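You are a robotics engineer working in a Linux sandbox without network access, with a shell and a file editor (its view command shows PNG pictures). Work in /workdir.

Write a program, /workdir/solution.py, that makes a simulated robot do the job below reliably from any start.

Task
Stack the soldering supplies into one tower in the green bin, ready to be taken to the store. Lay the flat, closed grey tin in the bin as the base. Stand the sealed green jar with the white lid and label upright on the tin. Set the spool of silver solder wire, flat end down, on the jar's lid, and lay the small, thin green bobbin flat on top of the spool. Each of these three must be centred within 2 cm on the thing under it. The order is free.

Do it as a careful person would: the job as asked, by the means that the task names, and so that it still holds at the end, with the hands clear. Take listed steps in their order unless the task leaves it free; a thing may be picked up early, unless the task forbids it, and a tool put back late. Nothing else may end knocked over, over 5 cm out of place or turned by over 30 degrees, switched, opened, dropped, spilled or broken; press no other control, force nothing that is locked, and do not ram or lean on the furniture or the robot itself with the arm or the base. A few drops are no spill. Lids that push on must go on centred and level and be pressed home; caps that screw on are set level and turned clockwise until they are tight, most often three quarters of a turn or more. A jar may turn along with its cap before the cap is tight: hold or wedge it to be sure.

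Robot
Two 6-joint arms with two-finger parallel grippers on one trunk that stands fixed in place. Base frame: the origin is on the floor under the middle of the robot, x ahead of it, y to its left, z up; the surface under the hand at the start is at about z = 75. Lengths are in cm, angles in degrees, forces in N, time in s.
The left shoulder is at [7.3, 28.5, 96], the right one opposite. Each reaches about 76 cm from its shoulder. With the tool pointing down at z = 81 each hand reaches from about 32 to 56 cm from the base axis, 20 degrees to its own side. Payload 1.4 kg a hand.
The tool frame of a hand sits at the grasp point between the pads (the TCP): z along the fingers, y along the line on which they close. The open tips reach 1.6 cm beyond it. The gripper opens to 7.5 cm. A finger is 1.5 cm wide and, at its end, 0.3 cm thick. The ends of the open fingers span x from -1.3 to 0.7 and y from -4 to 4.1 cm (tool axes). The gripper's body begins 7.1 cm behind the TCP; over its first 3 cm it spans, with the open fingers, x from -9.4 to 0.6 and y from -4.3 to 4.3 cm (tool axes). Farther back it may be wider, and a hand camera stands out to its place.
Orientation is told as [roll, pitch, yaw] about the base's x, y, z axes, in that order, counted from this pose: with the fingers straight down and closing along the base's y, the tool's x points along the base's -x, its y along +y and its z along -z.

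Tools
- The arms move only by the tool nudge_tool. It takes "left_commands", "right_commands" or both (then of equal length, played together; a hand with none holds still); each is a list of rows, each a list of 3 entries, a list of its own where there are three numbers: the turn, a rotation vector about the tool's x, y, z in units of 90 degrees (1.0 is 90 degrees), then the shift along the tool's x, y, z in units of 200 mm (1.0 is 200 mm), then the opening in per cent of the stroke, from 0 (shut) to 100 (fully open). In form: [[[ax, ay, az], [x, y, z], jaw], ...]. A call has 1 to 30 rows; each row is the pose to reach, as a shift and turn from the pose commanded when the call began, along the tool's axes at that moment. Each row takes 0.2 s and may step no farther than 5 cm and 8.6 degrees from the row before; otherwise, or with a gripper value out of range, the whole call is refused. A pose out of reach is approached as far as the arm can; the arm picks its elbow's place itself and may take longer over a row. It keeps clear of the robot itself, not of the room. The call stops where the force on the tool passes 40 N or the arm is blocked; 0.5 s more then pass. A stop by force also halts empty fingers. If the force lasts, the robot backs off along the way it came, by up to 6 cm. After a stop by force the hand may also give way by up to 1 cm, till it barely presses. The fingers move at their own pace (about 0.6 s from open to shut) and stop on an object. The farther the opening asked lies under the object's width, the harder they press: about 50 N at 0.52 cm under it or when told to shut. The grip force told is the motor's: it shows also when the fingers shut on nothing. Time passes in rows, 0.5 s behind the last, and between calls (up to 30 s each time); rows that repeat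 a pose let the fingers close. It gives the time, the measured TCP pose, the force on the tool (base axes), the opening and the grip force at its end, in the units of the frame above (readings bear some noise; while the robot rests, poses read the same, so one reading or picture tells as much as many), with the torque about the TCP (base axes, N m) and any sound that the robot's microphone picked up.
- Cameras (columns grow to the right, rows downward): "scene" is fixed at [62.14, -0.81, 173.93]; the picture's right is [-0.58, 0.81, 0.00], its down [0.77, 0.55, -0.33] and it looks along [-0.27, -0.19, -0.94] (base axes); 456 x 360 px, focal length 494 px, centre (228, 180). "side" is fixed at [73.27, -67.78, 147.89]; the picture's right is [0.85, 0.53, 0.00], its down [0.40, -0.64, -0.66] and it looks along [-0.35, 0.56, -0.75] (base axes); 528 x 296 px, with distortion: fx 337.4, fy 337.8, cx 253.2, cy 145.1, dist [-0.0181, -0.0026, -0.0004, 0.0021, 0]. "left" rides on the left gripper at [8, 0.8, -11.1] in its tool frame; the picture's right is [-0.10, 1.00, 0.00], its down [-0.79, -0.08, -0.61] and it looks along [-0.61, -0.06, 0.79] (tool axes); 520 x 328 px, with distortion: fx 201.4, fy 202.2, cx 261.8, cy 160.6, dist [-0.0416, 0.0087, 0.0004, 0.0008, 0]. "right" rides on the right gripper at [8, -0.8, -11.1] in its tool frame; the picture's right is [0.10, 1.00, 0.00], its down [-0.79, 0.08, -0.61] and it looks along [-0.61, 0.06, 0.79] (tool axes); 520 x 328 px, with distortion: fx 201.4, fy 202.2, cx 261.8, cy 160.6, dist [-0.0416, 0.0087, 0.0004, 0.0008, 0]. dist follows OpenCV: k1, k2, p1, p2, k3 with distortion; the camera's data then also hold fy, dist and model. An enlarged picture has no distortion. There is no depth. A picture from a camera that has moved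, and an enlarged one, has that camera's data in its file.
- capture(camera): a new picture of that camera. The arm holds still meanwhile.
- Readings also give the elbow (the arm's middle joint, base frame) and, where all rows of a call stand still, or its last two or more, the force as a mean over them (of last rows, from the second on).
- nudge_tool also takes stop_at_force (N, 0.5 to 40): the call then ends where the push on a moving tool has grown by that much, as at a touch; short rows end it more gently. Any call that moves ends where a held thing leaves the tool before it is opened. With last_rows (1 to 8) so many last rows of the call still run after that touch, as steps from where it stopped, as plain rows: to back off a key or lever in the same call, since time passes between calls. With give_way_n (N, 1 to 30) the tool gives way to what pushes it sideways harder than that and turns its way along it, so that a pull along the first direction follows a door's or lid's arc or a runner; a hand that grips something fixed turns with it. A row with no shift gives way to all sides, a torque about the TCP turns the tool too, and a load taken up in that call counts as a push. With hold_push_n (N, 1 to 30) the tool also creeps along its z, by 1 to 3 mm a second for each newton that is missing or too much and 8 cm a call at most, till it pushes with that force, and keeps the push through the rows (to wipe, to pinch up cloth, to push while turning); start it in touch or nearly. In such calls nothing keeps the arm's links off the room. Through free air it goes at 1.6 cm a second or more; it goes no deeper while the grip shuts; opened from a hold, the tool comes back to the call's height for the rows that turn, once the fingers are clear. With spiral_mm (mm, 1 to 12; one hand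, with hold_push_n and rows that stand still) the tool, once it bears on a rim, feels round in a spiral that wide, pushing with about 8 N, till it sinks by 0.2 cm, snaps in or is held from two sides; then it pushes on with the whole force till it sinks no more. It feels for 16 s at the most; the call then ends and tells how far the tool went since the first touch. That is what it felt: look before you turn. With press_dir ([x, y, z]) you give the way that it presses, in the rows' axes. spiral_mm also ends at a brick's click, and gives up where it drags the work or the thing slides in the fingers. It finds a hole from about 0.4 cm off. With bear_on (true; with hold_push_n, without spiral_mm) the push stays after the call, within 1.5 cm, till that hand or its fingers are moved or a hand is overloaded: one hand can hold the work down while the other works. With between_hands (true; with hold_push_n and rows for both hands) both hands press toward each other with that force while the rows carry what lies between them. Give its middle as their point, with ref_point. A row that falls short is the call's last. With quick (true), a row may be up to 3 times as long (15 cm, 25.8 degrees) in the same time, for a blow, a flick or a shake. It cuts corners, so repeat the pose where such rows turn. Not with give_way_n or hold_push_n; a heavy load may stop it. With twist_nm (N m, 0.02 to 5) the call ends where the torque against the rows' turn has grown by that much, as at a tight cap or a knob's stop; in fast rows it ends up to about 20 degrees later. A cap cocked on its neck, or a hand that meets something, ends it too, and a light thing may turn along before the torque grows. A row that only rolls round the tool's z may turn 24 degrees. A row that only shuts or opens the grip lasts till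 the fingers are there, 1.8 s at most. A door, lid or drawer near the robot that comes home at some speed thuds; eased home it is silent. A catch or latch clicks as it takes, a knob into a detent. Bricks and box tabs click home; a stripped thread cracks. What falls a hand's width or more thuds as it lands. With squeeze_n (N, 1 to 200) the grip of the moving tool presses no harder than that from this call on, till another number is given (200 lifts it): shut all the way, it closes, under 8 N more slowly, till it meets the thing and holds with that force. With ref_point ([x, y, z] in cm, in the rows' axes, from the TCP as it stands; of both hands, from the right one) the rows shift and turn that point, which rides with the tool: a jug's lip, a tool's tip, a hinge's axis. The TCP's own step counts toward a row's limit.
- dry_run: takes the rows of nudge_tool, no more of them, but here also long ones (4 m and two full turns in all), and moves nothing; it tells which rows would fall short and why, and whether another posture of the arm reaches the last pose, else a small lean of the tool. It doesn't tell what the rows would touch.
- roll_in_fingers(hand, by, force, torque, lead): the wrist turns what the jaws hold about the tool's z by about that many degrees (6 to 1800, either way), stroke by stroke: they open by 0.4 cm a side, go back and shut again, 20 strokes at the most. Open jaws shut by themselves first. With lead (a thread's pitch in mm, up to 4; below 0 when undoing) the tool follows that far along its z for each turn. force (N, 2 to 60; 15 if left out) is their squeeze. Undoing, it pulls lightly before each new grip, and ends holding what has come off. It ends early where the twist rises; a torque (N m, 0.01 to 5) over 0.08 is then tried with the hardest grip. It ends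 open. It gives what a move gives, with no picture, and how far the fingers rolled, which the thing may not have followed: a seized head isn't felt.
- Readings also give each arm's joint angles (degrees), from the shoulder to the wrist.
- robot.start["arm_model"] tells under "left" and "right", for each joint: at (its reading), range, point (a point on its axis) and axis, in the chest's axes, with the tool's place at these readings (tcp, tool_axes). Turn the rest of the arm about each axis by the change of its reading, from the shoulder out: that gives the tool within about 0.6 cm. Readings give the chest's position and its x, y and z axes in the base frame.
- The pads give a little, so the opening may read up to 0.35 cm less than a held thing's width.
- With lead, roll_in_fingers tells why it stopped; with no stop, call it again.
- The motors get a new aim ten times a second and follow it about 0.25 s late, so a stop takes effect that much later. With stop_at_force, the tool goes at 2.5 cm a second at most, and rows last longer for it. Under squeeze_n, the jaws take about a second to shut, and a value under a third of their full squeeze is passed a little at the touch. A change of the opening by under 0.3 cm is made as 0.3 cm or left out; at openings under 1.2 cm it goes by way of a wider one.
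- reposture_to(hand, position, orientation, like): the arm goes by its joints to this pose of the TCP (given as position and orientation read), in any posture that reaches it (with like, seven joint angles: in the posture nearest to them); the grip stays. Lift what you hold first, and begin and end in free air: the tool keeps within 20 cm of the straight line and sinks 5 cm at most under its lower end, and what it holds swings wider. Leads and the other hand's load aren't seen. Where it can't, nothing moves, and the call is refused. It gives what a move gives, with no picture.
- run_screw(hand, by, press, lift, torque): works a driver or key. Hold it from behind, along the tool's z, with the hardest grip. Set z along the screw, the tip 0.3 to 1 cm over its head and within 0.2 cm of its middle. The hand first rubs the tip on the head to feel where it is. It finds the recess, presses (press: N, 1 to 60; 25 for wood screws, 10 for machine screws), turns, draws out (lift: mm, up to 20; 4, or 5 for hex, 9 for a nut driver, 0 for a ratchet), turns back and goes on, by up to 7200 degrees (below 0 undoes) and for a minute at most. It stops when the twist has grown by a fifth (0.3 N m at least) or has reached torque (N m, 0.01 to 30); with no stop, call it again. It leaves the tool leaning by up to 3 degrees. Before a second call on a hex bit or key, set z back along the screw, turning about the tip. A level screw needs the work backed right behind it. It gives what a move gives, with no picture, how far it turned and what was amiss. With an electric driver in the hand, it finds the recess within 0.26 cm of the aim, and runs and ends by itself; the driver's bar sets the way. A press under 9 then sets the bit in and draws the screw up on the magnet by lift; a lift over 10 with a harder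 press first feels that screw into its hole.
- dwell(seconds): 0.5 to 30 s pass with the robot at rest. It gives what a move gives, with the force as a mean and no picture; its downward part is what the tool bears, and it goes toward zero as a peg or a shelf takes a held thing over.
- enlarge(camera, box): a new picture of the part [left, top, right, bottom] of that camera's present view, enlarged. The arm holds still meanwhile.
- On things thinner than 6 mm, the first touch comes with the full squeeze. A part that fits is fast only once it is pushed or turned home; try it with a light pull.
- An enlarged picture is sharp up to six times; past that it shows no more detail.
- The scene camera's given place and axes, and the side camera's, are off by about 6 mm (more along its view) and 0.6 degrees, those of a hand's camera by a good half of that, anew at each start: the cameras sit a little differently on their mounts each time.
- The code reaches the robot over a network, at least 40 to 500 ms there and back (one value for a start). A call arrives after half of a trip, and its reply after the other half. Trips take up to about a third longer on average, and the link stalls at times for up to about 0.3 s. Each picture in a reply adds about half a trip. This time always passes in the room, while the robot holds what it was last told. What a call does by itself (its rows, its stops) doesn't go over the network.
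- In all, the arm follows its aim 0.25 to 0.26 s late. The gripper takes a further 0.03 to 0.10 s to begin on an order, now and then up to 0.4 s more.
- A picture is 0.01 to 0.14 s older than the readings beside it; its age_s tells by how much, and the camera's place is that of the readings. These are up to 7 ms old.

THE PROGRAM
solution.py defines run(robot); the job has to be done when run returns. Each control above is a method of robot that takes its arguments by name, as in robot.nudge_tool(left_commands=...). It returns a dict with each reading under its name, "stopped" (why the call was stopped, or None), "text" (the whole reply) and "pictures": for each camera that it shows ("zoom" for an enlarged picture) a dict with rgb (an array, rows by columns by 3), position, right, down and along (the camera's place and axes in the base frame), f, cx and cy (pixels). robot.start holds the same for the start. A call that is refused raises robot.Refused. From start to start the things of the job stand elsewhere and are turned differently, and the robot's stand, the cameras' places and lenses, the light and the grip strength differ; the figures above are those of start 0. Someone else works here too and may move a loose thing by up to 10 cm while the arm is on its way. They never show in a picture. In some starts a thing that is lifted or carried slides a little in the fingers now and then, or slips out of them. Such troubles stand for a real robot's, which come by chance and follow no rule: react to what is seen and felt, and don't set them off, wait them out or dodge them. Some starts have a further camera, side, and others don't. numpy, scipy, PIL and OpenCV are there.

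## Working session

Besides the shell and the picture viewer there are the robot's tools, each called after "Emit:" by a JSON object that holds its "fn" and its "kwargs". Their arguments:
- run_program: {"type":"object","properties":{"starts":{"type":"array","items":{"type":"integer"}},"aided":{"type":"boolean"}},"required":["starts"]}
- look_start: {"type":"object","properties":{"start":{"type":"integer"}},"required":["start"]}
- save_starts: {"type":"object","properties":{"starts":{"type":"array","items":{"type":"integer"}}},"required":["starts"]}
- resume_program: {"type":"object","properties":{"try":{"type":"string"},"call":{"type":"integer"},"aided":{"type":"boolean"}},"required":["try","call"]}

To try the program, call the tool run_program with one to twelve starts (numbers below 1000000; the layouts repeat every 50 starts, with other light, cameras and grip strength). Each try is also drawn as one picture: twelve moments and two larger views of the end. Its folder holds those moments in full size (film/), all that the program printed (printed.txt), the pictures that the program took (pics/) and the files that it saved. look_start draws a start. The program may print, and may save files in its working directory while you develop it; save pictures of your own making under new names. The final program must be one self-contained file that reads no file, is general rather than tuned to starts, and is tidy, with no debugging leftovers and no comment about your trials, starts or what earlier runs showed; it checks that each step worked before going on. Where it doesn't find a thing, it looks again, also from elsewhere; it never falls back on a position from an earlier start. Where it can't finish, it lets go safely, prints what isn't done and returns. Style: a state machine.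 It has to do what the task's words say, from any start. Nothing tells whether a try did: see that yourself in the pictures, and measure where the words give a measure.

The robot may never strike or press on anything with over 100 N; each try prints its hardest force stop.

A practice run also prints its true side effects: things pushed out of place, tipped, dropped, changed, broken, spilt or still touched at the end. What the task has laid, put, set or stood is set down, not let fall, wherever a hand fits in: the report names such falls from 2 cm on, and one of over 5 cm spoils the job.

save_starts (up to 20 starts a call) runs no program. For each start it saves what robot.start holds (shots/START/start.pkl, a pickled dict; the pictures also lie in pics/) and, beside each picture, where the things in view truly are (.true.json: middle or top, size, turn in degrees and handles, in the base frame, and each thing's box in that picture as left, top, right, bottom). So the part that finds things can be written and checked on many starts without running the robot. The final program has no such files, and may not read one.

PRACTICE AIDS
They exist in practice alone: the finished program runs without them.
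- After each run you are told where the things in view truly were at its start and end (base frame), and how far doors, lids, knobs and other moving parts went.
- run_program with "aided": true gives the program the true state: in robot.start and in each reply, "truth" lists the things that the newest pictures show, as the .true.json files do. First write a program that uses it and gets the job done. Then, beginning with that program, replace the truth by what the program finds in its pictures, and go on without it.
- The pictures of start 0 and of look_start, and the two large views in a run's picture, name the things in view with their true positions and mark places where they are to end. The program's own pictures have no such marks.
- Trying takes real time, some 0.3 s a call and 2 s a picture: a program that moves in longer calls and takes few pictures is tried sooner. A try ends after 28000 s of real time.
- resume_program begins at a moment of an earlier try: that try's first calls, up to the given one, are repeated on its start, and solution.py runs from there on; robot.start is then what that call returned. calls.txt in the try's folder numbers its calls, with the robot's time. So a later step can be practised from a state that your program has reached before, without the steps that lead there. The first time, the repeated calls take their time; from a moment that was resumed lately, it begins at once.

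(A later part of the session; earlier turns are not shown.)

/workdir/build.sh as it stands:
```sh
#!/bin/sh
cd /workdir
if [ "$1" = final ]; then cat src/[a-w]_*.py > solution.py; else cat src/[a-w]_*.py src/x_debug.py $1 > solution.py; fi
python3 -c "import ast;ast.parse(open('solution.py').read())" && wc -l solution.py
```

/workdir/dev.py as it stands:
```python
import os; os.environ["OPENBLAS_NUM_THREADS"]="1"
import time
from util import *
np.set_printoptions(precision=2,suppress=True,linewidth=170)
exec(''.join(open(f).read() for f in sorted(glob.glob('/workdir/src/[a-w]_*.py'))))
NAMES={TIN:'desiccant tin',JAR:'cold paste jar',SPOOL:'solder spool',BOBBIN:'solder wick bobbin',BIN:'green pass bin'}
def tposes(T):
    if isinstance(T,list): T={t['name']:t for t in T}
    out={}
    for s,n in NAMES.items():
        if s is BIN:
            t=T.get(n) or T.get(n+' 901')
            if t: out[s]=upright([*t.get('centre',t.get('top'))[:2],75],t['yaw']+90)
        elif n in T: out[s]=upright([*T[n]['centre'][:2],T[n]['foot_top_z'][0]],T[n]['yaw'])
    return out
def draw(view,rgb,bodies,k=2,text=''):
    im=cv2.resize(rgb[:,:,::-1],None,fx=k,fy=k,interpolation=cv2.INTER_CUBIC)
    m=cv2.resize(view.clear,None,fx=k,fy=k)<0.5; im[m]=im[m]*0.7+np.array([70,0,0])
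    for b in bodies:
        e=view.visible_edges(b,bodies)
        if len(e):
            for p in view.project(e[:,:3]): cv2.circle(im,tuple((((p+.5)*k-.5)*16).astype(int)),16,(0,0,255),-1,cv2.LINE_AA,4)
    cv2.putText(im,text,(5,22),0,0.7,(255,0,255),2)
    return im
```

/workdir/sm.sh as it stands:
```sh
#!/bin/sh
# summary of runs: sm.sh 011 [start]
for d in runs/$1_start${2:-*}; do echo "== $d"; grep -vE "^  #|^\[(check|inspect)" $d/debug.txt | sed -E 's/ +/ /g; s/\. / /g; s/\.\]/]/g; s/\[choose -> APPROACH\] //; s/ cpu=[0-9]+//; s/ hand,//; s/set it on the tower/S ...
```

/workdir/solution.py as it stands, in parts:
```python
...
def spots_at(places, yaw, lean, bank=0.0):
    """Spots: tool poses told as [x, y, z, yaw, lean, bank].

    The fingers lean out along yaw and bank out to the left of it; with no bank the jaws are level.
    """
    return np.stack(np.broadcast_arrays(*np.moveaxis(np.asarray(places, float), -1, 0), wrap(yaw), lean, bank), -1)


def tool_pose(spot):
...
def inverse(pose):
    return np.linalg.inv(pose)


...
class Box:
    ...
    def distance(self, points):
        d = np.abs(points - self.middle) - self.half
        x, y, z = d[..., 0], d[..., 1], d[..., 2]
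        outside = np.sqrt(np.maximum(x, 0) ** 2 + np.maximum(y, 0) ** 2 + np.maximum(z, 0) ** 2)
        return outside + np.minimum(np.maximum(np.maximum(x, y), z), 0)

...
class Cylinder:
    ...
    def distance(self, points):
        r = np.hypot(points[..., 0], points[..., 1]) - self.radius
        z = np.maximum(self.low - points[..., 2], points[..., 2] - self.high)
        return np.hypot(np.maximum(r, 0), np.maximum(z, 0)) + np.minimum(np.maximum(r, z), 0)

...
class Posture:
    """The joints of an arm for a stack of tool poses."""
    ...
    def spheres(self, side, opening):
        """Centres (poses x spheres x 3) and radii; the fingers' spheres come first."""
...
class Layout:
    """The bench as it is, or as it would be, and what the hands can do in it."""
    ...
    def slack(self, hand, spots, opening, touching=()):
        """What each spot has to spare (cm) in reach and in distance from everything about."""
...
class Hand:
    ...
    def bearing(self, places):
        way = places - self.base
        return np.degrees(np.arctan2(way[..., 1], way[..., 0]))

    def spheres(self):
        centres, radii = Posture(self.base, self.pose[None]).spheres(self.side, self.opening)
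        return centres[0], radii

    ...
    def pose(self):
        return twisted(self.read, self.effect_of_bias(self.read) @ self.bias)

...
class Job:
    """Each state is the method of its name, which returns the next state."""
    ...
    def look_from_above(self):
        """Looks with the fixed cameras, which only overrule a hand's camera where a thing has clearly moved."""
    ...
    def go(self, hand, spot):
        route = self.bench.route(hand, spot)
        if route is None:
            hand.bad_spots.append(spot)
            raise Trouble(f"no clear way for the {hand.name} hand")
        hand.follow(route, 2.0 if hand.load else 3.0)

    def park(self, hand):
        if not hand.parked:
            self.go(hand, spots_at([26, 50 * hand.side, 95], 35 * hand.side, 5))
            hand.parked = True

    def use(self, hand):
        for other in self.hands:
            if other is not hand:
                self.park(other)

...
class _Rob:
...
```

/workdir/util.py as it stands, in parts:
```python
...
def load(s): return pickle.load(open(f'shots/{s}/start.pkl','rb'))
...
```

```bash
cd /workdir; python3 t_slide.py 12 13 14; W=170 ./sm.sh 014 61 | head -24; sed -n '/bobbin: set/,$p' runs/014_start61/debug.txt | head -44 | cut -c1-190
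```

```text
012_start21 tin [(20, [-0.2, -0.1, 0.0], 1, 1), (22, [-0.0, 0.3, -0.1], 1, 1), (23, [0.0, -0.2, 0.1], 1, 1)] 
012_start21 tin [(44, [-0.3, -0.2, 0.1], 0, 0), (45, [0.4, -0.1, 0.2], 0, 2), (47, [-0.3, 0.2, 0.0], 2, 1), (48, [0.2, 0.1, -0.3], 1, 1)] 
012_start21 spool [(89, [-0.1, 0.1, -0.4], 1, 0)] 
012_start21 bobbin [(114, [-0.1, -0.2, 0.2], 1, 1), (115, [0.1, 0.2, -0.1], 1, 1)] 
012_start35 jar [(19, [0.2, 0.1, 0.2], 0, 1), (20, [-0.0, 0.3, -0.2], 1, 0)] 
012_start35 tin [(107, [-0.2, -0.2, 0.7], 1, 1)] 
012_start35 jar [(129, [0.2, 0.2, 0.1], 0, 0), (130, [-0.4, 0.1, 0.4], 0, 0), (138, [-0.3, -0.2, -0.0], 1, 1)] 
013_start19 spool [(54, [-0.3, 0.4, -0.2], 1, 0)] 
013_start19 tin [(129, [0.0, -0.7, 0.5], 1, 3), (131, [0.2, 0.3, -0.1], 3, 3)] 
013_start19 spool [(154, [1.1, -0.7, -0.5], 0, 0), (155, [-0.8, 0.0, -0.8], 0, 0), (157, [-0.4, 0.1, -0.4], 0, 0), (158, [-1.7, 0.1, -2.4], 0, 0), (159, [-0.9, 0.1, -1.1], 0, 0), (160, [-0.3, 0.0, -0.1], 0, 0)] 
013_start19 spool [(175, [-0.3, 0.0, 0.1], 0, 0)] 
013_start19 bobbin [(197, [-0.1, -0.3, 0.1], 0, 1), (199, [0.2, 0.2, -0.1], 1, 0)] 
013_start31 jar [(123, [-0.1, 1.2, 1.0], 1, 1), (125, [-0.7, -0.1, 0.7], 1, 1), (126, [0.5, 0.2, -0.1], 1, 3), (129, [0.5, -0.1, -0.5], 1, 1), (131, [0.2, -0.2, -0.3], 1, 0)] 
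013_start31 jar [(147, [-0.0, -0.0, 0.4], 0, 1), (148, [-0.5, -0.1, 0.9], 1, 1), (150, [0.3, 0.2, -0.6], 1, 1), (151, [0.1, -0.1, -0.2], 1, 1), (154, [0.1, -0.1, -0.3], 1, 2)] 
013_start31 spool [(171, [-0.9, 0.8, 1.3], 0, 1), (174, [0.2, -0.2, -0.1], 2, 2)] 
013_start31 bobbin [(193, [-0.3, 1.1, 0.0], 0, 1)] 
013_start31 jar [(75, [0.4, -0.0, 0.3], 0, 0), (76, [0.7, -0.3, -0.4], 0, 1)] 
013_start31 tin [(98, [-0.1, -1.8, 0.6], 1, 1), (100, [0.3, -0.2, -0.0], 1, 1), (103, [0.2, 0.3, -0.2], 2, 1)] 
013_start46 tin [(42, [0.4, 0.0, -0.2], 1, 1)] 
013_start46 jar [(65, [-0.2, 0.4, 0.0], 0, 0)] 
013_start46 spool [(88, [-0.7, 0.7, -0.1], 0, 1)] 
013_start46 bobbin [(110, [-0.2, -0.5, 0.1], 0, 1)] 
013_start5 jar [(122, [0.3, -0.1, 0.1], 0, 0), (123, [-0.4, -0.6, 0.2], 0, 1), (125, [0.0, 0.3, 0.1], 1, 1), (131, [-0.3, 0.0, -0.1], 2, 2)] 
013_start5 bobbin [(168, [0.1, -0.8, -0.2], 0, 1)] 
013_start5 jar [(20, [-0.3, 0.2, 0.1], 1, 1)] 
013_start5 tin [(97, [0.2, 0.1, 0.1], 1, 2), (99, [0.1, -0.1, 1.0], 2, 2), (102, [0.2, -0.0, -0.2], 3, 4), (103, [-0.2, 0.1, -0.7], 4, 1)] 
014_start56 tin [(43, [0.1, -0.5, -0.2], 1, 1)] 
014_start56 jar [] OUT #65 z82.7 w4.0 ([36.7, 15.3, 78.0], 0)
014_start56 spool [(107, [-0.3, 0.2, 0.1], 0, 0)] 
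014_start56 bobbin [(129, [0.0, -0.7, -0.1], 0, 0)] 
014_start56 tin [(22, [0.1, 0.2, -0.2], 0, 1)] 
014_start57 bobbin [(108, [-0.2, -0.3, -0.1], 0, 0)] 
014_start57 tin [] OUT #20 z86.4 w0.0 ([50.1, -9.2, 75.7], 0)
014_start57 tin [(39, [0.2, -0.2, 0.4], 1, 2)] 
014_start57 spool [(84, [0.1, 0.3, 0.2], 0, 0), (85, [-0.6, 0.4, -0.1], 0, 0)] 
014_start58 tin [(43, [-0.1, -0.2, -0.2], 1, 1)] 
014_start58 jar [(66, [0.1, -0.4, -0.1], 0, 0)] 
014_start58 bobbin [(111, [-0.2, -0.8, -0.4], 0, 1)] 
014_start58 tin [(20, [-0.5, -0.4, 0.7], 1, 0)] 
014_start59 tin [(43, [-0.1, -0.4, -0.4], 0, 1)] 
014_start59 jar [] OUT #66 z88.6 w2.1 ([40.4, 7.6, 78.0], 0)
014_start59 spool [(108, [0.1, 0.3, 0.1], 0, 0)] 
014_start59 bobbin [(130, [-0.3, -0.2, -0.3], 0, 2)] 
014_start59 tin [(20, [-0.4, -0.2, 0.1], 1, 0), (22, [0.1, 0.2, -0.1], 0, 1)] 
014_start60 spool [] OUT #83 z81.8 w0.9 ([36.6, 9.9, 77.0], 0)
014_start60 spool [] OUT #102 z88.7 w1.1 ([41.0, 3.7, 77.0], 0)
014_start60 spool [] OUT #65 z82.0 w2.4 ([36.4, 10.0, 77.0], 0)
014_start60 spool [(121, [-0.4, 0.2, -0.0], 0, 0)] 
014_start61 tin [(34, [1.6, -1.7, -0.5], 0, 1)] 
014_start61 jar [(56, [0.2, -0.2, 0.1], 0, 1), (57, [-0.1, -0.7, 0.0], 1, 1), (65, [-0.2, -0.1, -0.2], 0, 0)] 
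014_start61 spool [(80, [-0.0, 0.9, -0.1], 0, 0)] 
014_start61 bobbin [(280, [-1.4, -2.7, 0.2], 2, 1)] 
014_start62 spool [(67, [0.3, 0.2, -0.2], 0, 1)] 
014_start62 bobbin [(89, [0.0, 0.3, -0.2], 0, 0)] 
014_start63 spool [(38, [-0.0, -0.2, 0.5], 0, 1)] 
014_start63 jar [(59, [0.3, -0.1, 0.3], 0, 1)] 
014_start63 jar [(145, [0.3, 0.1, 0.2], 0, 0), (146, [-0.4, -0.4, -0.0], 0, 0)] 
014_start63 spool [] OUT #168 z81.7 w1.8 ([44.1, 19.8, 77.0], 0)
014_start63 spool [(186, [0.1, -0.1, 0.3], 0, 1), (187, [-0.0, 0.6, 0.1], 1, 1), (189, [0.1, -0.2, 0.1], 1, 0)] 
014_start63 bobbin [(209, [0.1, -0.8, -0.5], 0, 1)] 
014_start63 spool [] OUT #19 z83.6 w3.2 ([50.6, 7.2, 77.0], 0)
014_start63 tin [] OUT #103 z79.8 w1.6 ([65.6, -17.7, 75.7], 0)
014_start64 tin [(20, [0.1, -0.1, 0.2], 0, 1)] 
014_start64 tin [(43, [-0.6, -0.8, -0.3], 1, 1)] 
014_start64 spool [(91, [0.0, 0.7, 0.1], 0, 0)] 
014_start64 bobbin [(113, [-0.5, -0.7, -0.2], 0, 1)] 
014_start65 tin [(20, [0.1, 0.1, 0.6], 1, 5)] 
014_start65 jar [(43, [0.2, 0.1, 0.1], 0, 0)] 
014_start65 spool [(66, [0.2, -0.0, -0.5], 1, 1)] 
014_start65 bobbin [(88, [0.2, 0.3, 0.0], 0, 1)] 
== runs/014_start61
[survey -> CHOOSE] t=20 front 19.2 bin[49.1 21.6 75 ] tin[44.7 -3.7 75 ] spo[32.1 34.5 75 ] tra[43.7 52.6 75 ] jar[31.2 19.4 75 ] bob[22.7 -4.7 75 ] mounts [[7.56, 0.64, 
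left tin: STACK t=20 cost 3.5 take [44 -4 77 32 20 0] leave [ 47 22 77 -56 20 0]
GRASP: the tin is not under the hand
[survey -> CHOOSE] t=48 front 19.2 bin[49.3 21.7 75 ] tin[43.3 1.5 75 ] spo[32.1 34.5 75 ] tra[43.9 53.9 75 ] jar[31.2 19.4 75 ] bob[22.9 -4.8 75 ] mounts [[7.56, 0.64, -
left tin: STACK t=48 cost 3.3 take [43 1 77 30 20 0] leave [ 47 22 77 -56 20 0]
left jar: STACK t=88 cost 0.0 take [ 31 20 78 -23 20 0] leave [ 47 21 80 -11 20 0]
left spool: STACK t=125 cost 0.1 take [32 34 78 27 20 0] leave [ 47 22 86 -11 20 0]
left bobbin: STACK t=158 cost 0.4 take [ 23 -4 77 -96 25 0] leave [ 47 22 89 -12 25 0]
 TEXT left joints allow a turn about the tool's z of: [0.0, -150.0] / chest position: [-0.02, 0.0, 96.01] / chest axes: [[1.0, 0.0, 0.0], [0.0, 1.0, 0.0], [0.0, 0.0, 1.0]
 TEXT left joints allow a turn about the tool's z of: [0.0, -150.0] / chest position: [-0.02, 0.0, 96.01] / chest axes: [[1.0, 0.0, 0.0], [0.0, 1.0, 0.0], [0.0, 0.0, 1.0]
GRASP: something holds the left hand up
[survey -> CHOOSE] t=178 front 19.2 bin[49.2 21.4 75 ] tra[43.7 53.7 75 ] bob[22.9 -4.7 75 ] tin[47.8 21.3 75.4] jar[47.5 21.5 76.8] spo[47.5 21.4 83.1] mounts [[7.56, 0.
left bobbin: STACK t=178 cost 3.7 take [ 23 -5 77 -156 30 0] leave [ 47 22 89 -12 30 0]
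 TEXT left joints allow a turn about the tool's z of: [0.0, -220.0] / chest position: [-0.02, 0.0, 96.01] / chest axes: [[1.0, 0.0, 0.0], [0.0, 1.0, 0.0], [0.0, 0.0, 1.0]
 TEXT left joints allow a turn about the tool's z of: [0.0, -220.0] / chest position: [-0.02, 0.0, 96.01] / chest axes: [[1.0, 0.0, 0.0], [0.0, 1.0, 0.0], [0.0, 0.0, 1.0]
 TEXT left joints allow a turn about the tool's z of: [0.0, -220.0] / chest position: [-0.02, 0.0, 96.01] / chest axes: [[1.0, 0.0, 0.0], [0.0, 1.0, 0.0], [0.0, 0.0, 1.0]
GRASP: the jaws shut to 0.0 cm, which is not the bobbin's width
[survey -> CHOOSE] t=214 front 19.2 bin[49.2 21.4 75 ] tra[43.7 53.7 75 ] bob[22.8 -4.7 75 ] tin[47.8 21.3 75.4] jar[47.5 21.5 76.8] spo[47.5 21.4 83.1] mounts [[7.56, 0.
left bobbin: STACK t=214 cost 3.7 take [ 23 -4 77 -157 30 0] leave [ 47 22 89 -12 30 0]
 TEXT left joints allow a turn about the tool's z of: [0.0, -220.0] / chest position: [-0.02, 0.0, 96.01] / chest axes: [[1.0, 0.0, 0.0], [0.0, 1.0, 0.0], [0.0, 0.0, 1.0]
 TEXT left joints allow a turn about the tool's z of: [0.0, -220.0] / chest position: [-0.02, 0.0, 96.01] / chest axes: [[1.0, 0.0, 0.0], [0.0, 1.0, 0.0], [0.0, 0.0, 1.0]
 TEXT left joints allow a turn about the tool's z of: [0.0, -220.0] / chest position: [-0.02, 0.0, 96.01] / chest axes: [[1.0, 0.0, 0.0], [0.0, 1.0, 0.0], [0.0, 0.0, 1.0]
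GRASP: the jaws shut to 0.0 cm, which is not the bobbin's width
left hand, bobbin: set it on the tower
[choose -> APPROACH] t=158 cpu=6 cost 0.4 take [ 23.  -4.  77. -96.  25.   0.] leave [ 47.  22.  89. -12.  25.   0.]
  #92 l to(1) [ 22.5  -3.3  85.  -95.9  25.    0. ] err [-0.1 -0.  -0.1] 0.2 lead [ 0.1 -0.4 -0. ] [-0.3  0.1 -0.7]
  #93 look [0.6 0.1 0. ] [-0.1 -0.9  0.1] bob m0.97 s1.0 e-0.9,-0.8
   TEXT left joints allow a turn about the tool's z of: [0.0, -150.0] / chest position: [-0.02, 0.0, 96.01] / chest axes: [[1.0, 0.0, 0.0], [0.0, 1.0, 0.0], [0.0, 0.0, 1.0]]
  #94 l to(1) [ 22.8  -4.2  79.6 -95.9  25.    0. ] err [-0.3  0.5  1.5] 0.4 lead [-0.4  0.3 -0.7] [ 0.7  0.8 -0.1]
   TEXT left joints allow a turn about the tool's z of: [0.0, -150.0] / chest position: [-0.02, 0.0, 96.01] / chest axes: [[1.0, 0.0, 0.0], [0.0, 1.0, 0.0], [0.0, 0.0, 1.0]]
  #95 l to(1) [ 22.8  -4.2  78.3 -95.9  25.    0. ] err [-0.3  0.5  2.7] 0.4 lead [-0.1 -0.2 -3.4] [ 0.3  0.9 -0.1]
GRASP: something holds the left hand up
  #97 jaws 7.5 -> 7.50 F0.0 z80.98
  #98 l to(1) [ 22.6  -3.8  83.  -95.7  24.6   0.1] err [-0.   0.3  2.9] 0.3 lead [ 0.1 -0.3  0.7] [-0.9 -0.1 -0.1]
  #99 jaws 7.5 -> 7.50 F0.0 z85.88
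  #100 look [-0.  0. -0.] [ 0.  0. -0.] bob m0.98 s1.0 e-0.8,-0.8
  #101 l to(1) [26. 50. 95. 35.  5.  0.] err [-0.1  0.1  0. ] 0.2 lead [ 0.1  0.1 -0.2] [-0.4  0.5  0.5]
  #103 look [ 0.3  0.1 -0.6] [-0.4 -0.   0.1] bin m0.94 s1.0 e-0.8,-0.7 | tra m0.96 s0.7 | bob m0.60 s1.0 e-0.8,-0.8 | tin m0.81 s0.5 e-0.8,-0.7 | jar? m0.00 s0.4 e-0.9,-0.7 | spo m0.85 s1.0
  #103 look [-0.4 -0.6 -0.2] [-0.2  0.2  0.2] bin m0.87 s0.6 e-0.7,-0.6 | bob m0.95 s1.0 e-0.8,-0.8 | tin? m0.00 s0.6 e-0.6,-0.6 | jar? m0.00 s0.5 e-0.7,-0.6 | spo m0.95 s1.0 e-0.7,-0.7
[survey -> CHOOSE] t=178 cpu=7 front 19.2 bin[49.2 21.4 75. ] tra[43.7 53.7 75. ] bob[22.9 -4.7 75. ] tin[47.8 21.3 75.4] jar[47.5 21.5 76.8] spo[47.5 21.4 83.1] mounts [[7.56, 0.64, -10.62]
left hand, bobbin: set it on the tower
[choose -> APPROACH] t=178 cpu=7 cost 3.7 take [  23.   -5.   77. -156.   30.    0.] leave [ 47.  22.  89. -12.  30.   0.]
  #105 l to(1) [  22.9   -3.6   85.  -156.3   30.     0. ] err [-0.1  0.  -0.1] 0.4 lead [-0.1 -0.2 -0.2] [-0.   0.3 -0.7]
  #106 look [ 0.3 -0.3  0.1] [-0.5  0.1  0. ] bob m0.97 s1.0 e-0.9,-0.8
  #107 l to(1) [  23.3   -4.5   79.6 -156.3   30.     0. ] err [-0.1  0.1 -0.2] 0.1 lead [-0.1  0.2 -0.5] [ 1.   0.3 -0.1]
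  #108 l to(1) [  23.3   -4.5   78.3 -156.3   30.     0. ] err [-0.   0.1  0. ] 0.1 lead [-0.1  0.1 -0.5] [ 0.8  0.2 -0. ]
  #109 look [ 0.1 -0.   0. ] [0. 0. 0.] bob m0.96 s1.0 e-1.0,-0.8
   TEXT left joints allow a turn about the tool's z of: [0.0, -220.0] / chest position: [-0.02, 0.0, 96.01] / chest axes: [[1.0, 0.0, 0.0], [0.0, 1.0, 0.0], [0.0, 0.0, 1.0]]
  #110 l to(1) [  23.2   -4.5   77.9 -156.3   30.     0. ] err [0.1 0.1 0.4] 0.2 lead [-0.2  0.  -1. ] [0.7 0.2 0. ]
   TEXT left joints allow a turn about the tool's z of: [0.0, -220.0] / chest position: [-0.02, 0.0, 96.01] / chest axes: [[1.0, 0.0, 0.0], [0.0, 1.0, 0.0], [0.0, 0.0, 1.0]]
  #111 l to(1) [  23.2   -4.5   77.3 -156.3   30.     0. ] err [0.1 0.1 1. ] 0.2 lead [-0.4 -0.  -2. ] [0.5 0.2 0. ]
   TEXT left joints allow a turn about the tool's z of: [0.0, -220.0] / chest position: [-0.02, 0.0, 96.01] / chest axes: [[1.0, 0.0, 0.0], [0.0, 1.0, 0.0], [0.0, 0.0, 1.0]]
  #112 l to(1) [  23.2   -4.5   76.7 -156.3   30.     0. ] err [0.1 0.1 1.6] 0.2 lead [-0.5 -0.1 -3.6] [0.4 0.2 0.1]
  #113 jaws 0.0 -> 0.00 F40.9 z78.21
GRASP: the jaws shut to 0.0 cm, which is not the bobbin's width
  #115 jaws 2.0 -> 1.99 F0.0 z78.14
  #116 l to(1) [  23.3   -4.3   82.1 -156.3   29.7   -0.4] err [0.2 0.2 3.4] 0.9 lead [-0.  -0.4  0.7] [-0.8 -0.1  0.1]
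  #117 jaws 7.5 -> 7.50 F0.1 z85.62
  #118 look [-0.1  0.   0. ] [ 0.   0.1 -0. ] bob m0.99 s1.0 e-0.9,-0.8
  #120 l to(1) [26. 50. 95. 35.  5.  0.] err [ 0.1  0.1 -0.2] 0.4 lead [-0.2  0.1  0.1] [-0.1  0.9  0.7]
  #122 look [ 0.3  0.1 -0.6] [-0.4 -0.   0.1] bin m0.92 s1.0 e-0.8,-0.7 | tra m0.96 s0.7 | bob m0.60 s1.0 e-0.8,-0.8 | tin m0.81 s0.5 e-0.8,-0.7 | jar? m0.00 s0.4 e-0.9,-0.7 | spo m0.83 s1.0
  #122 look [-0.3 -0.6 -0.2] [-0.2  0.2  0.2] bin m0.87 s0.6 e-0.7,-0.6 | bob m0.95 s1.0 e-0.9,-0.8 | tin? m0.00 s0.6 e-0.6,-0.6 | jar? m0.00 s0.5 e-0.7,-0.6 | spo m0.96 s1.0 e-0.7,-0.7
[survey -> CHOOSE] t=214 cpu=7 front 19.2 bin[49.2 21.4 75. ] tra[43.7 53.7 75. ] bob[22.8 -4.7 75. ] tin[47.8 21.3 75.4] jar[47.5 21.5 76.8] spo[47.5 21.4 83.1] mounts [[7.56, 0.64, -10.62]
left hand, bobbin: set it on the tower
[choose -> APPROACH] t=214 cpu=7 cost 3.7 take [  23.   -4.   77. -157.   30.    0.] leave [ 47.  22.  89. -12.  30.   0.]
  #124 l to(1) [  22.9   -3.6   85.  -156.5   30.     0. ] err [ 0.1  0.2 -0.2] 0.5 lead [-0.3 -0.3 -0. ] [ 0.1  1.  -0.3]
  #125 look [ 0.1  0.  -0. ] [ 0. -0.  0.] bob m0.95 s1.0 e-1.0,-0.8
```

```bash
cd /workdir && python3 - <<'E'
import pickle,numpy as np
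log,_=pickle.load(open('runs/014_start61/log.pkl','rb'))
for i in (94,95,110,112): print(i,log[i][2]['left_wrist_force'],[l for l in log[i][2]['text'].split('\n') if 'reach' in l or 'robot' in l])
E
grep -h "choose -> A" runs/014_start61/debug.txt | tail -11 | cut -c22-100; grep -l "TEXT" runs/01[1-4]*/debug.txt
```

```text
94 [0.8, 0.2, 1.7] ["left hand out of reach, approached as far as the arm can: row 3 (row 3: the arm would meet the robot's body; short by 1.0 cm and 0.0 degrees)"]
95 [0.1, 0.2, 1.4] ["left hand out of reach, approached as far as the arm can: row 2 (row 2: the arm would meet the robot's body; short by 0.6 cm and 0.0 degrees)"]
110 [0.1, 0.5, 1.0] ["left hand out of reach, approached as far as the arm can: row 3 (row 3: the arm would meet the robot's body; short by 0.4 cm and 0.0 degrees)"]
112 [0.4, 1.0, 2.2] ["left hand out of reach, approached as far as the arm can: row 2 (row 2: the arm would meet the robot's body; short by 0.9 cm and 0.0 degrees)"]
t=158 cpu=6 cost 0.4 take [ 23.  -4.  77. -96.  25.   0.] leave [ 47.  22.  89.
t=178 cpu=7 cost 3.7 take [  23.   -5.   77. -156.   30.    0.] leave [ 47.  22
t=214 cpu=7 cost 3.7 take [  23.   -4.   77. -157.   30.    0.] leave [ 47.  22
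t=250 cpu=8 cost 3.8 take [  23.   -4.   77. -157.   30.    0.] leave [ 47.  22
t=286 cpu=9 cost 3.8 take [  23.   -4.   77. -157.   30.    0.] leave [ 47.  22
t=322 cpu=10 cost 3.8 take [  23.   -5.   77. -157.   30.    0.] leave [ 47.  2
t=358 cpu=11 cost 3.8 take [  23.   -4.   77. -142.   34.    0.] leave [ 47.  2
t=392 cpu=12 cost 3.8 take [  23.   -5.   77. -157.   30.    0.] leave [ 47.  2
t=428 cpu=13 cost 3.8 take [  23.   -4.   77. -142.   34.    0.] leave [ 47.  2
t=462 cpu=14 cost 3.8 take [  23.   -5.   77. -157.   30.    0.] leave [ 47.  2
t=494 cpu=15 cost 4.8 take [ 23.  -5.  77. -67.   0.   0.] leave [  48.   22.  
runs/011_start1/debug.txt
runs/011_start2/debug.txt
runs/012_start21/debug.txt
runs/012_start35/debug.txt
runs/014_start56/debug.txt
runs/014_start57/debug.txt
runs/014_start59/debug.txt
runs/014_start60/debug.txt
runs/014_start61/debug.txt
runs/014_start63/debug.txt
```

View /workdir/runs/014_start61/film.png

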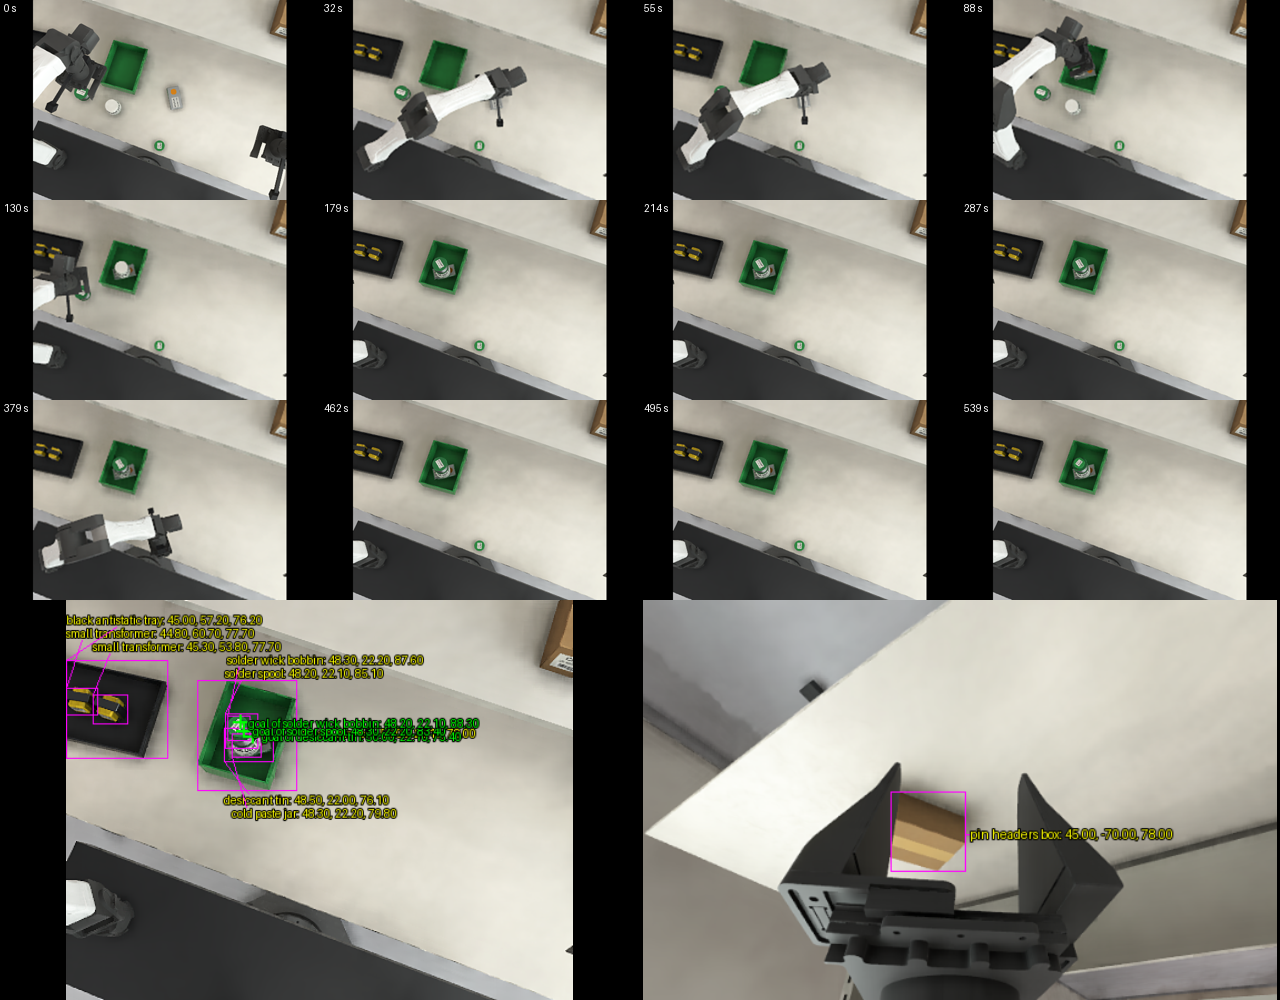

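```bash
cd /workdir && cat > src/x_exp5.py <<'E'
def run(robot):
    global _R
    _R=_Rob(robot);j=Job(_R);rng=np.random.default_rng(0);out=[]
    with open('debug.txt','w') as f,contextlib.redirect_stdout(f):
      for h in sorted(j.hands, key=lambda hand: -hand.side * hand.pose[1, 3]): j.park(h)
      j.look_from_above();L=Layout(j.hands,j.bench.furniture,{})
      for h in j.hands:
        for y0 in (-8,15):
          j.use(h);p=np.array([32,y0*h.side,92.]);j.go(h,spots_at(p,h.bearing(p),10))
          n=3000;P=np.column_stack([rng.uniform(19,32,n),(y0+rng.uniform(-8,25,n))*h.side,rng.uniform(76.3,86,n)])
          S=spots_at(P,h.bearing(P)+rng.uniform(-105,105,n),rng.uniform(-10,45,n))
          c,r=Posture(h.base,tool_pose(S)).spheres(h.side,7.5);gap=(L.furniture.solids[3].distance(c)-r).min(1)
          ok=np.flatnonzero((L.slack(h,S,7.5)>0)&(gap<6))[:110]
          for i in ok:
              jaw=rng.choice([100,87,57,0]);st=inverse(h.aim)@tool_pose(np.array([[*(S[i,:2]+[4,0]),92,*S[i,3:]],S[i]]))
              rows=[[(t/90).tolist(),(s[:3,3]/20).tolist(),int(jaw)] for t,s in zip(Rotation.from_matrix(st[:,:3,:3]).as_rotvec(degrees=True),st)]
              o=robot.dry_run(**{h.name+'_commands':rows});out.append((h.side,h.base,S[i],jaw,{k:v for k,v in o.items() if k!='pictures'}))
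    pickle.dump(out,open('dry.pkl','wb'));print(len(out),out[0][-1])
E
cp solution.py /tmp/keep.py; ./build.sh src/x_exp5.py
```

```text
2056 solution.py
```

Emit:
{"fn": "run_program", "kwargs": {"starts": [61], "aided": true}}

```text
start 61: the program ran to its end; ended at 152 s after 449 calls; force stops 0; side effects: none; picture: runs/015_start61/film.png
truly, at the start (base frame, cm): desiccant tin middle [45.3, -3.0, 75.7], turned 31.0 degrees; green pass bin 901 top [50.0, 22.2, 75.4], turned -86.0 degrees; cold paste jar middle [32.0, 20.2, 78.0], turned -30.0 degrees; solder spool middle [33.1, 35.2, 77.0], turned -90.0 degrees; solder wick bobbin middle [23.7, -3.9, 75.4], turned -162.0 degrees; lid middle [32.0, 20.2, 80.6], turned -30.0 degrees; green pass bin middle [50.0, 22.2, 78.0], turned -86.0 degrees; small transformer middle [45.3, 53.8, 77.7], turned -88.0 degrees; pin headers box middle [45.0, -70.0, 78.0], turned -60.0 degrees; black antistatic tray middle [45.0, 57.2, 76.2], turned -83.0 degrees; small transformer middle [44.8, 60.7, 77.7], turned -79.0 degrees
truly, at the end (base frame, cm): desiccant tin middle [45.3, -3.0, 75.7], turned 31.0 degrees; green pass bin 901 top [50.0, 22.2, 75.4], turned -86.0 degrees; cold paste jar middle [32.0, 20.2, 78.0], turned -30.0 degrees; solder spool middle [33.1, 35.2, 77.0], turned -90.0 degrees; solder wick bobbin middle [23.7, -3.9, 75.4], turned -162.0 degrees; small transformer middle [45.3, 53.8, 77.7], turned -88.0 degrees; small transformer middle [44.8, 60.7, 77.7], turned -79.0 degrees; black antistatic tray middle [45.0, 57.2, 76.2], turned -83.0 degrees; lid middle [32.0, 20.2, 80.6], turned -30.0 degrees; green pass bin middle [50.0, 22.2, 78.0], turned -86.0 degrees
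440 {'stopped': None, 'text': 'every row is in reach', 'every row is in reach': '', 'truth': [{'name': 'desiccant tin', 'centre': [45.3, -3.0, 75.7], 'size': [10.0, 5.5, 1.4], 'yaw': 31.0, 'tilt': 0, 'foot_top_z': [75.0, 76.4]}, {'name': 'green pass bin 901', 'top': [50.0, 22.2, 75.4], 'size': [13.6, 18.6], 'yaw': -86.0}, {'name': 'cold paste jar', 'centre': [32.0, 20.2, 78.0], 'size': [6.2, 6.2, 6.0], 'yaw': -30.0, 'tilt': 0, 'foot_top_z': [75.0, 81.0]}, {'name': 'solder spool', 'centre': [33.1, 35.2, 77.0], 'size': [5.8, 5.8, 4.0], 'yaw': -90.0, 'tilt': 0, 'foot_top_z': [75.0, 79.0]}, {'name': 'solder wick bobbin', 'centre': [23.7, -3.9, 75.4], 'size': [4.3, 4.3, 0.9], 'yaw': -162.0, 'tilt': 0, 'foot_top_z': [75.0, 75.9]}, {'name': 'lid', 'centre': [32.0, 20.2, 80.6], 'size': [5.3, 5.2, 1.5], 'yaw': -30.0, 'tilt': 0, 'foot_top_z': [79.8, 81.3]}, {'name': 'pin headers box', 'centre': [45.0, -70.0, 78.0], 'size': [11.0, 16.0, 6.0], 'yaw': -60.0, 'tilt': 0, 'foot_top_z': [75.0, 81.0]}, {'name': 'green pass bin', 'centre': [50.0, 22.2, 78.0], 'size': [15.8, 20.0, 6.0], 'yaw': -86.0, 'tilt': 0, 'foot_top_z': [75.0, 81.0]}]}
```

```bash
cd /workdir && ./build.sh; python3 - <<'E'
import pickle,collections,re
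D=pickle.load(open('runs/015_start61/dry.pkl','rb'))
c=collections.Counter(re.sub(r'[0-9.]+ (cm|deg)','',d[-1]['text'])[:260] for d in D)
for k,v in c.most_common(8): print(v,k)
print([list(d[-1]) for d in D if 'body' in d[-1]['text']][0])
E
```

```text
2038 solution.py
355 every row is in reach
14 right hand would fall short: row 2 (row 2: the arm would meet the robot's body; short by  and rees; no clear posture reaches the last pose from here)
8 left hand would fall short: row 2 (row 2: the arm would meet the robot's body; short by  and rees; no clear posture reaches the last pose from here)
7 right hand would fall short: row 1 (row 1: joint 4 at its end (1 is at the shoulder); short by  and rees; another posture of the arm reaches the last pose)
3 left hand would fall short: row 1 (row 1: joint 4 at its end (1 is at the shoulder); short by  and rees; another posture of the arm reaches the last pose)
2 right hand would fall short: row 1, 2 (row 1: joint 4 at its end (1 is at the shoulder); short by  and rees; another posture of the arm reaches the last pose)
2 right hand would fall short: row 2 (row 2: the arm would meet the robot's body; short by  and rees; no clear posture reaches the last pose from here; it does with the tool turned by [-6.0, 14.0, 0.0] degrees about the base axes)
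1 left hand would fall short: row 2 (row 2: the arm would meet the robot's body; short by  and rees; no clear posture reaches the last pose from here; it does with the tool turned by [-6.0, 14.0, 0.0] degrees about the base axes)
['stopped', 'text', 'left hand would fall short', 'truth']
```

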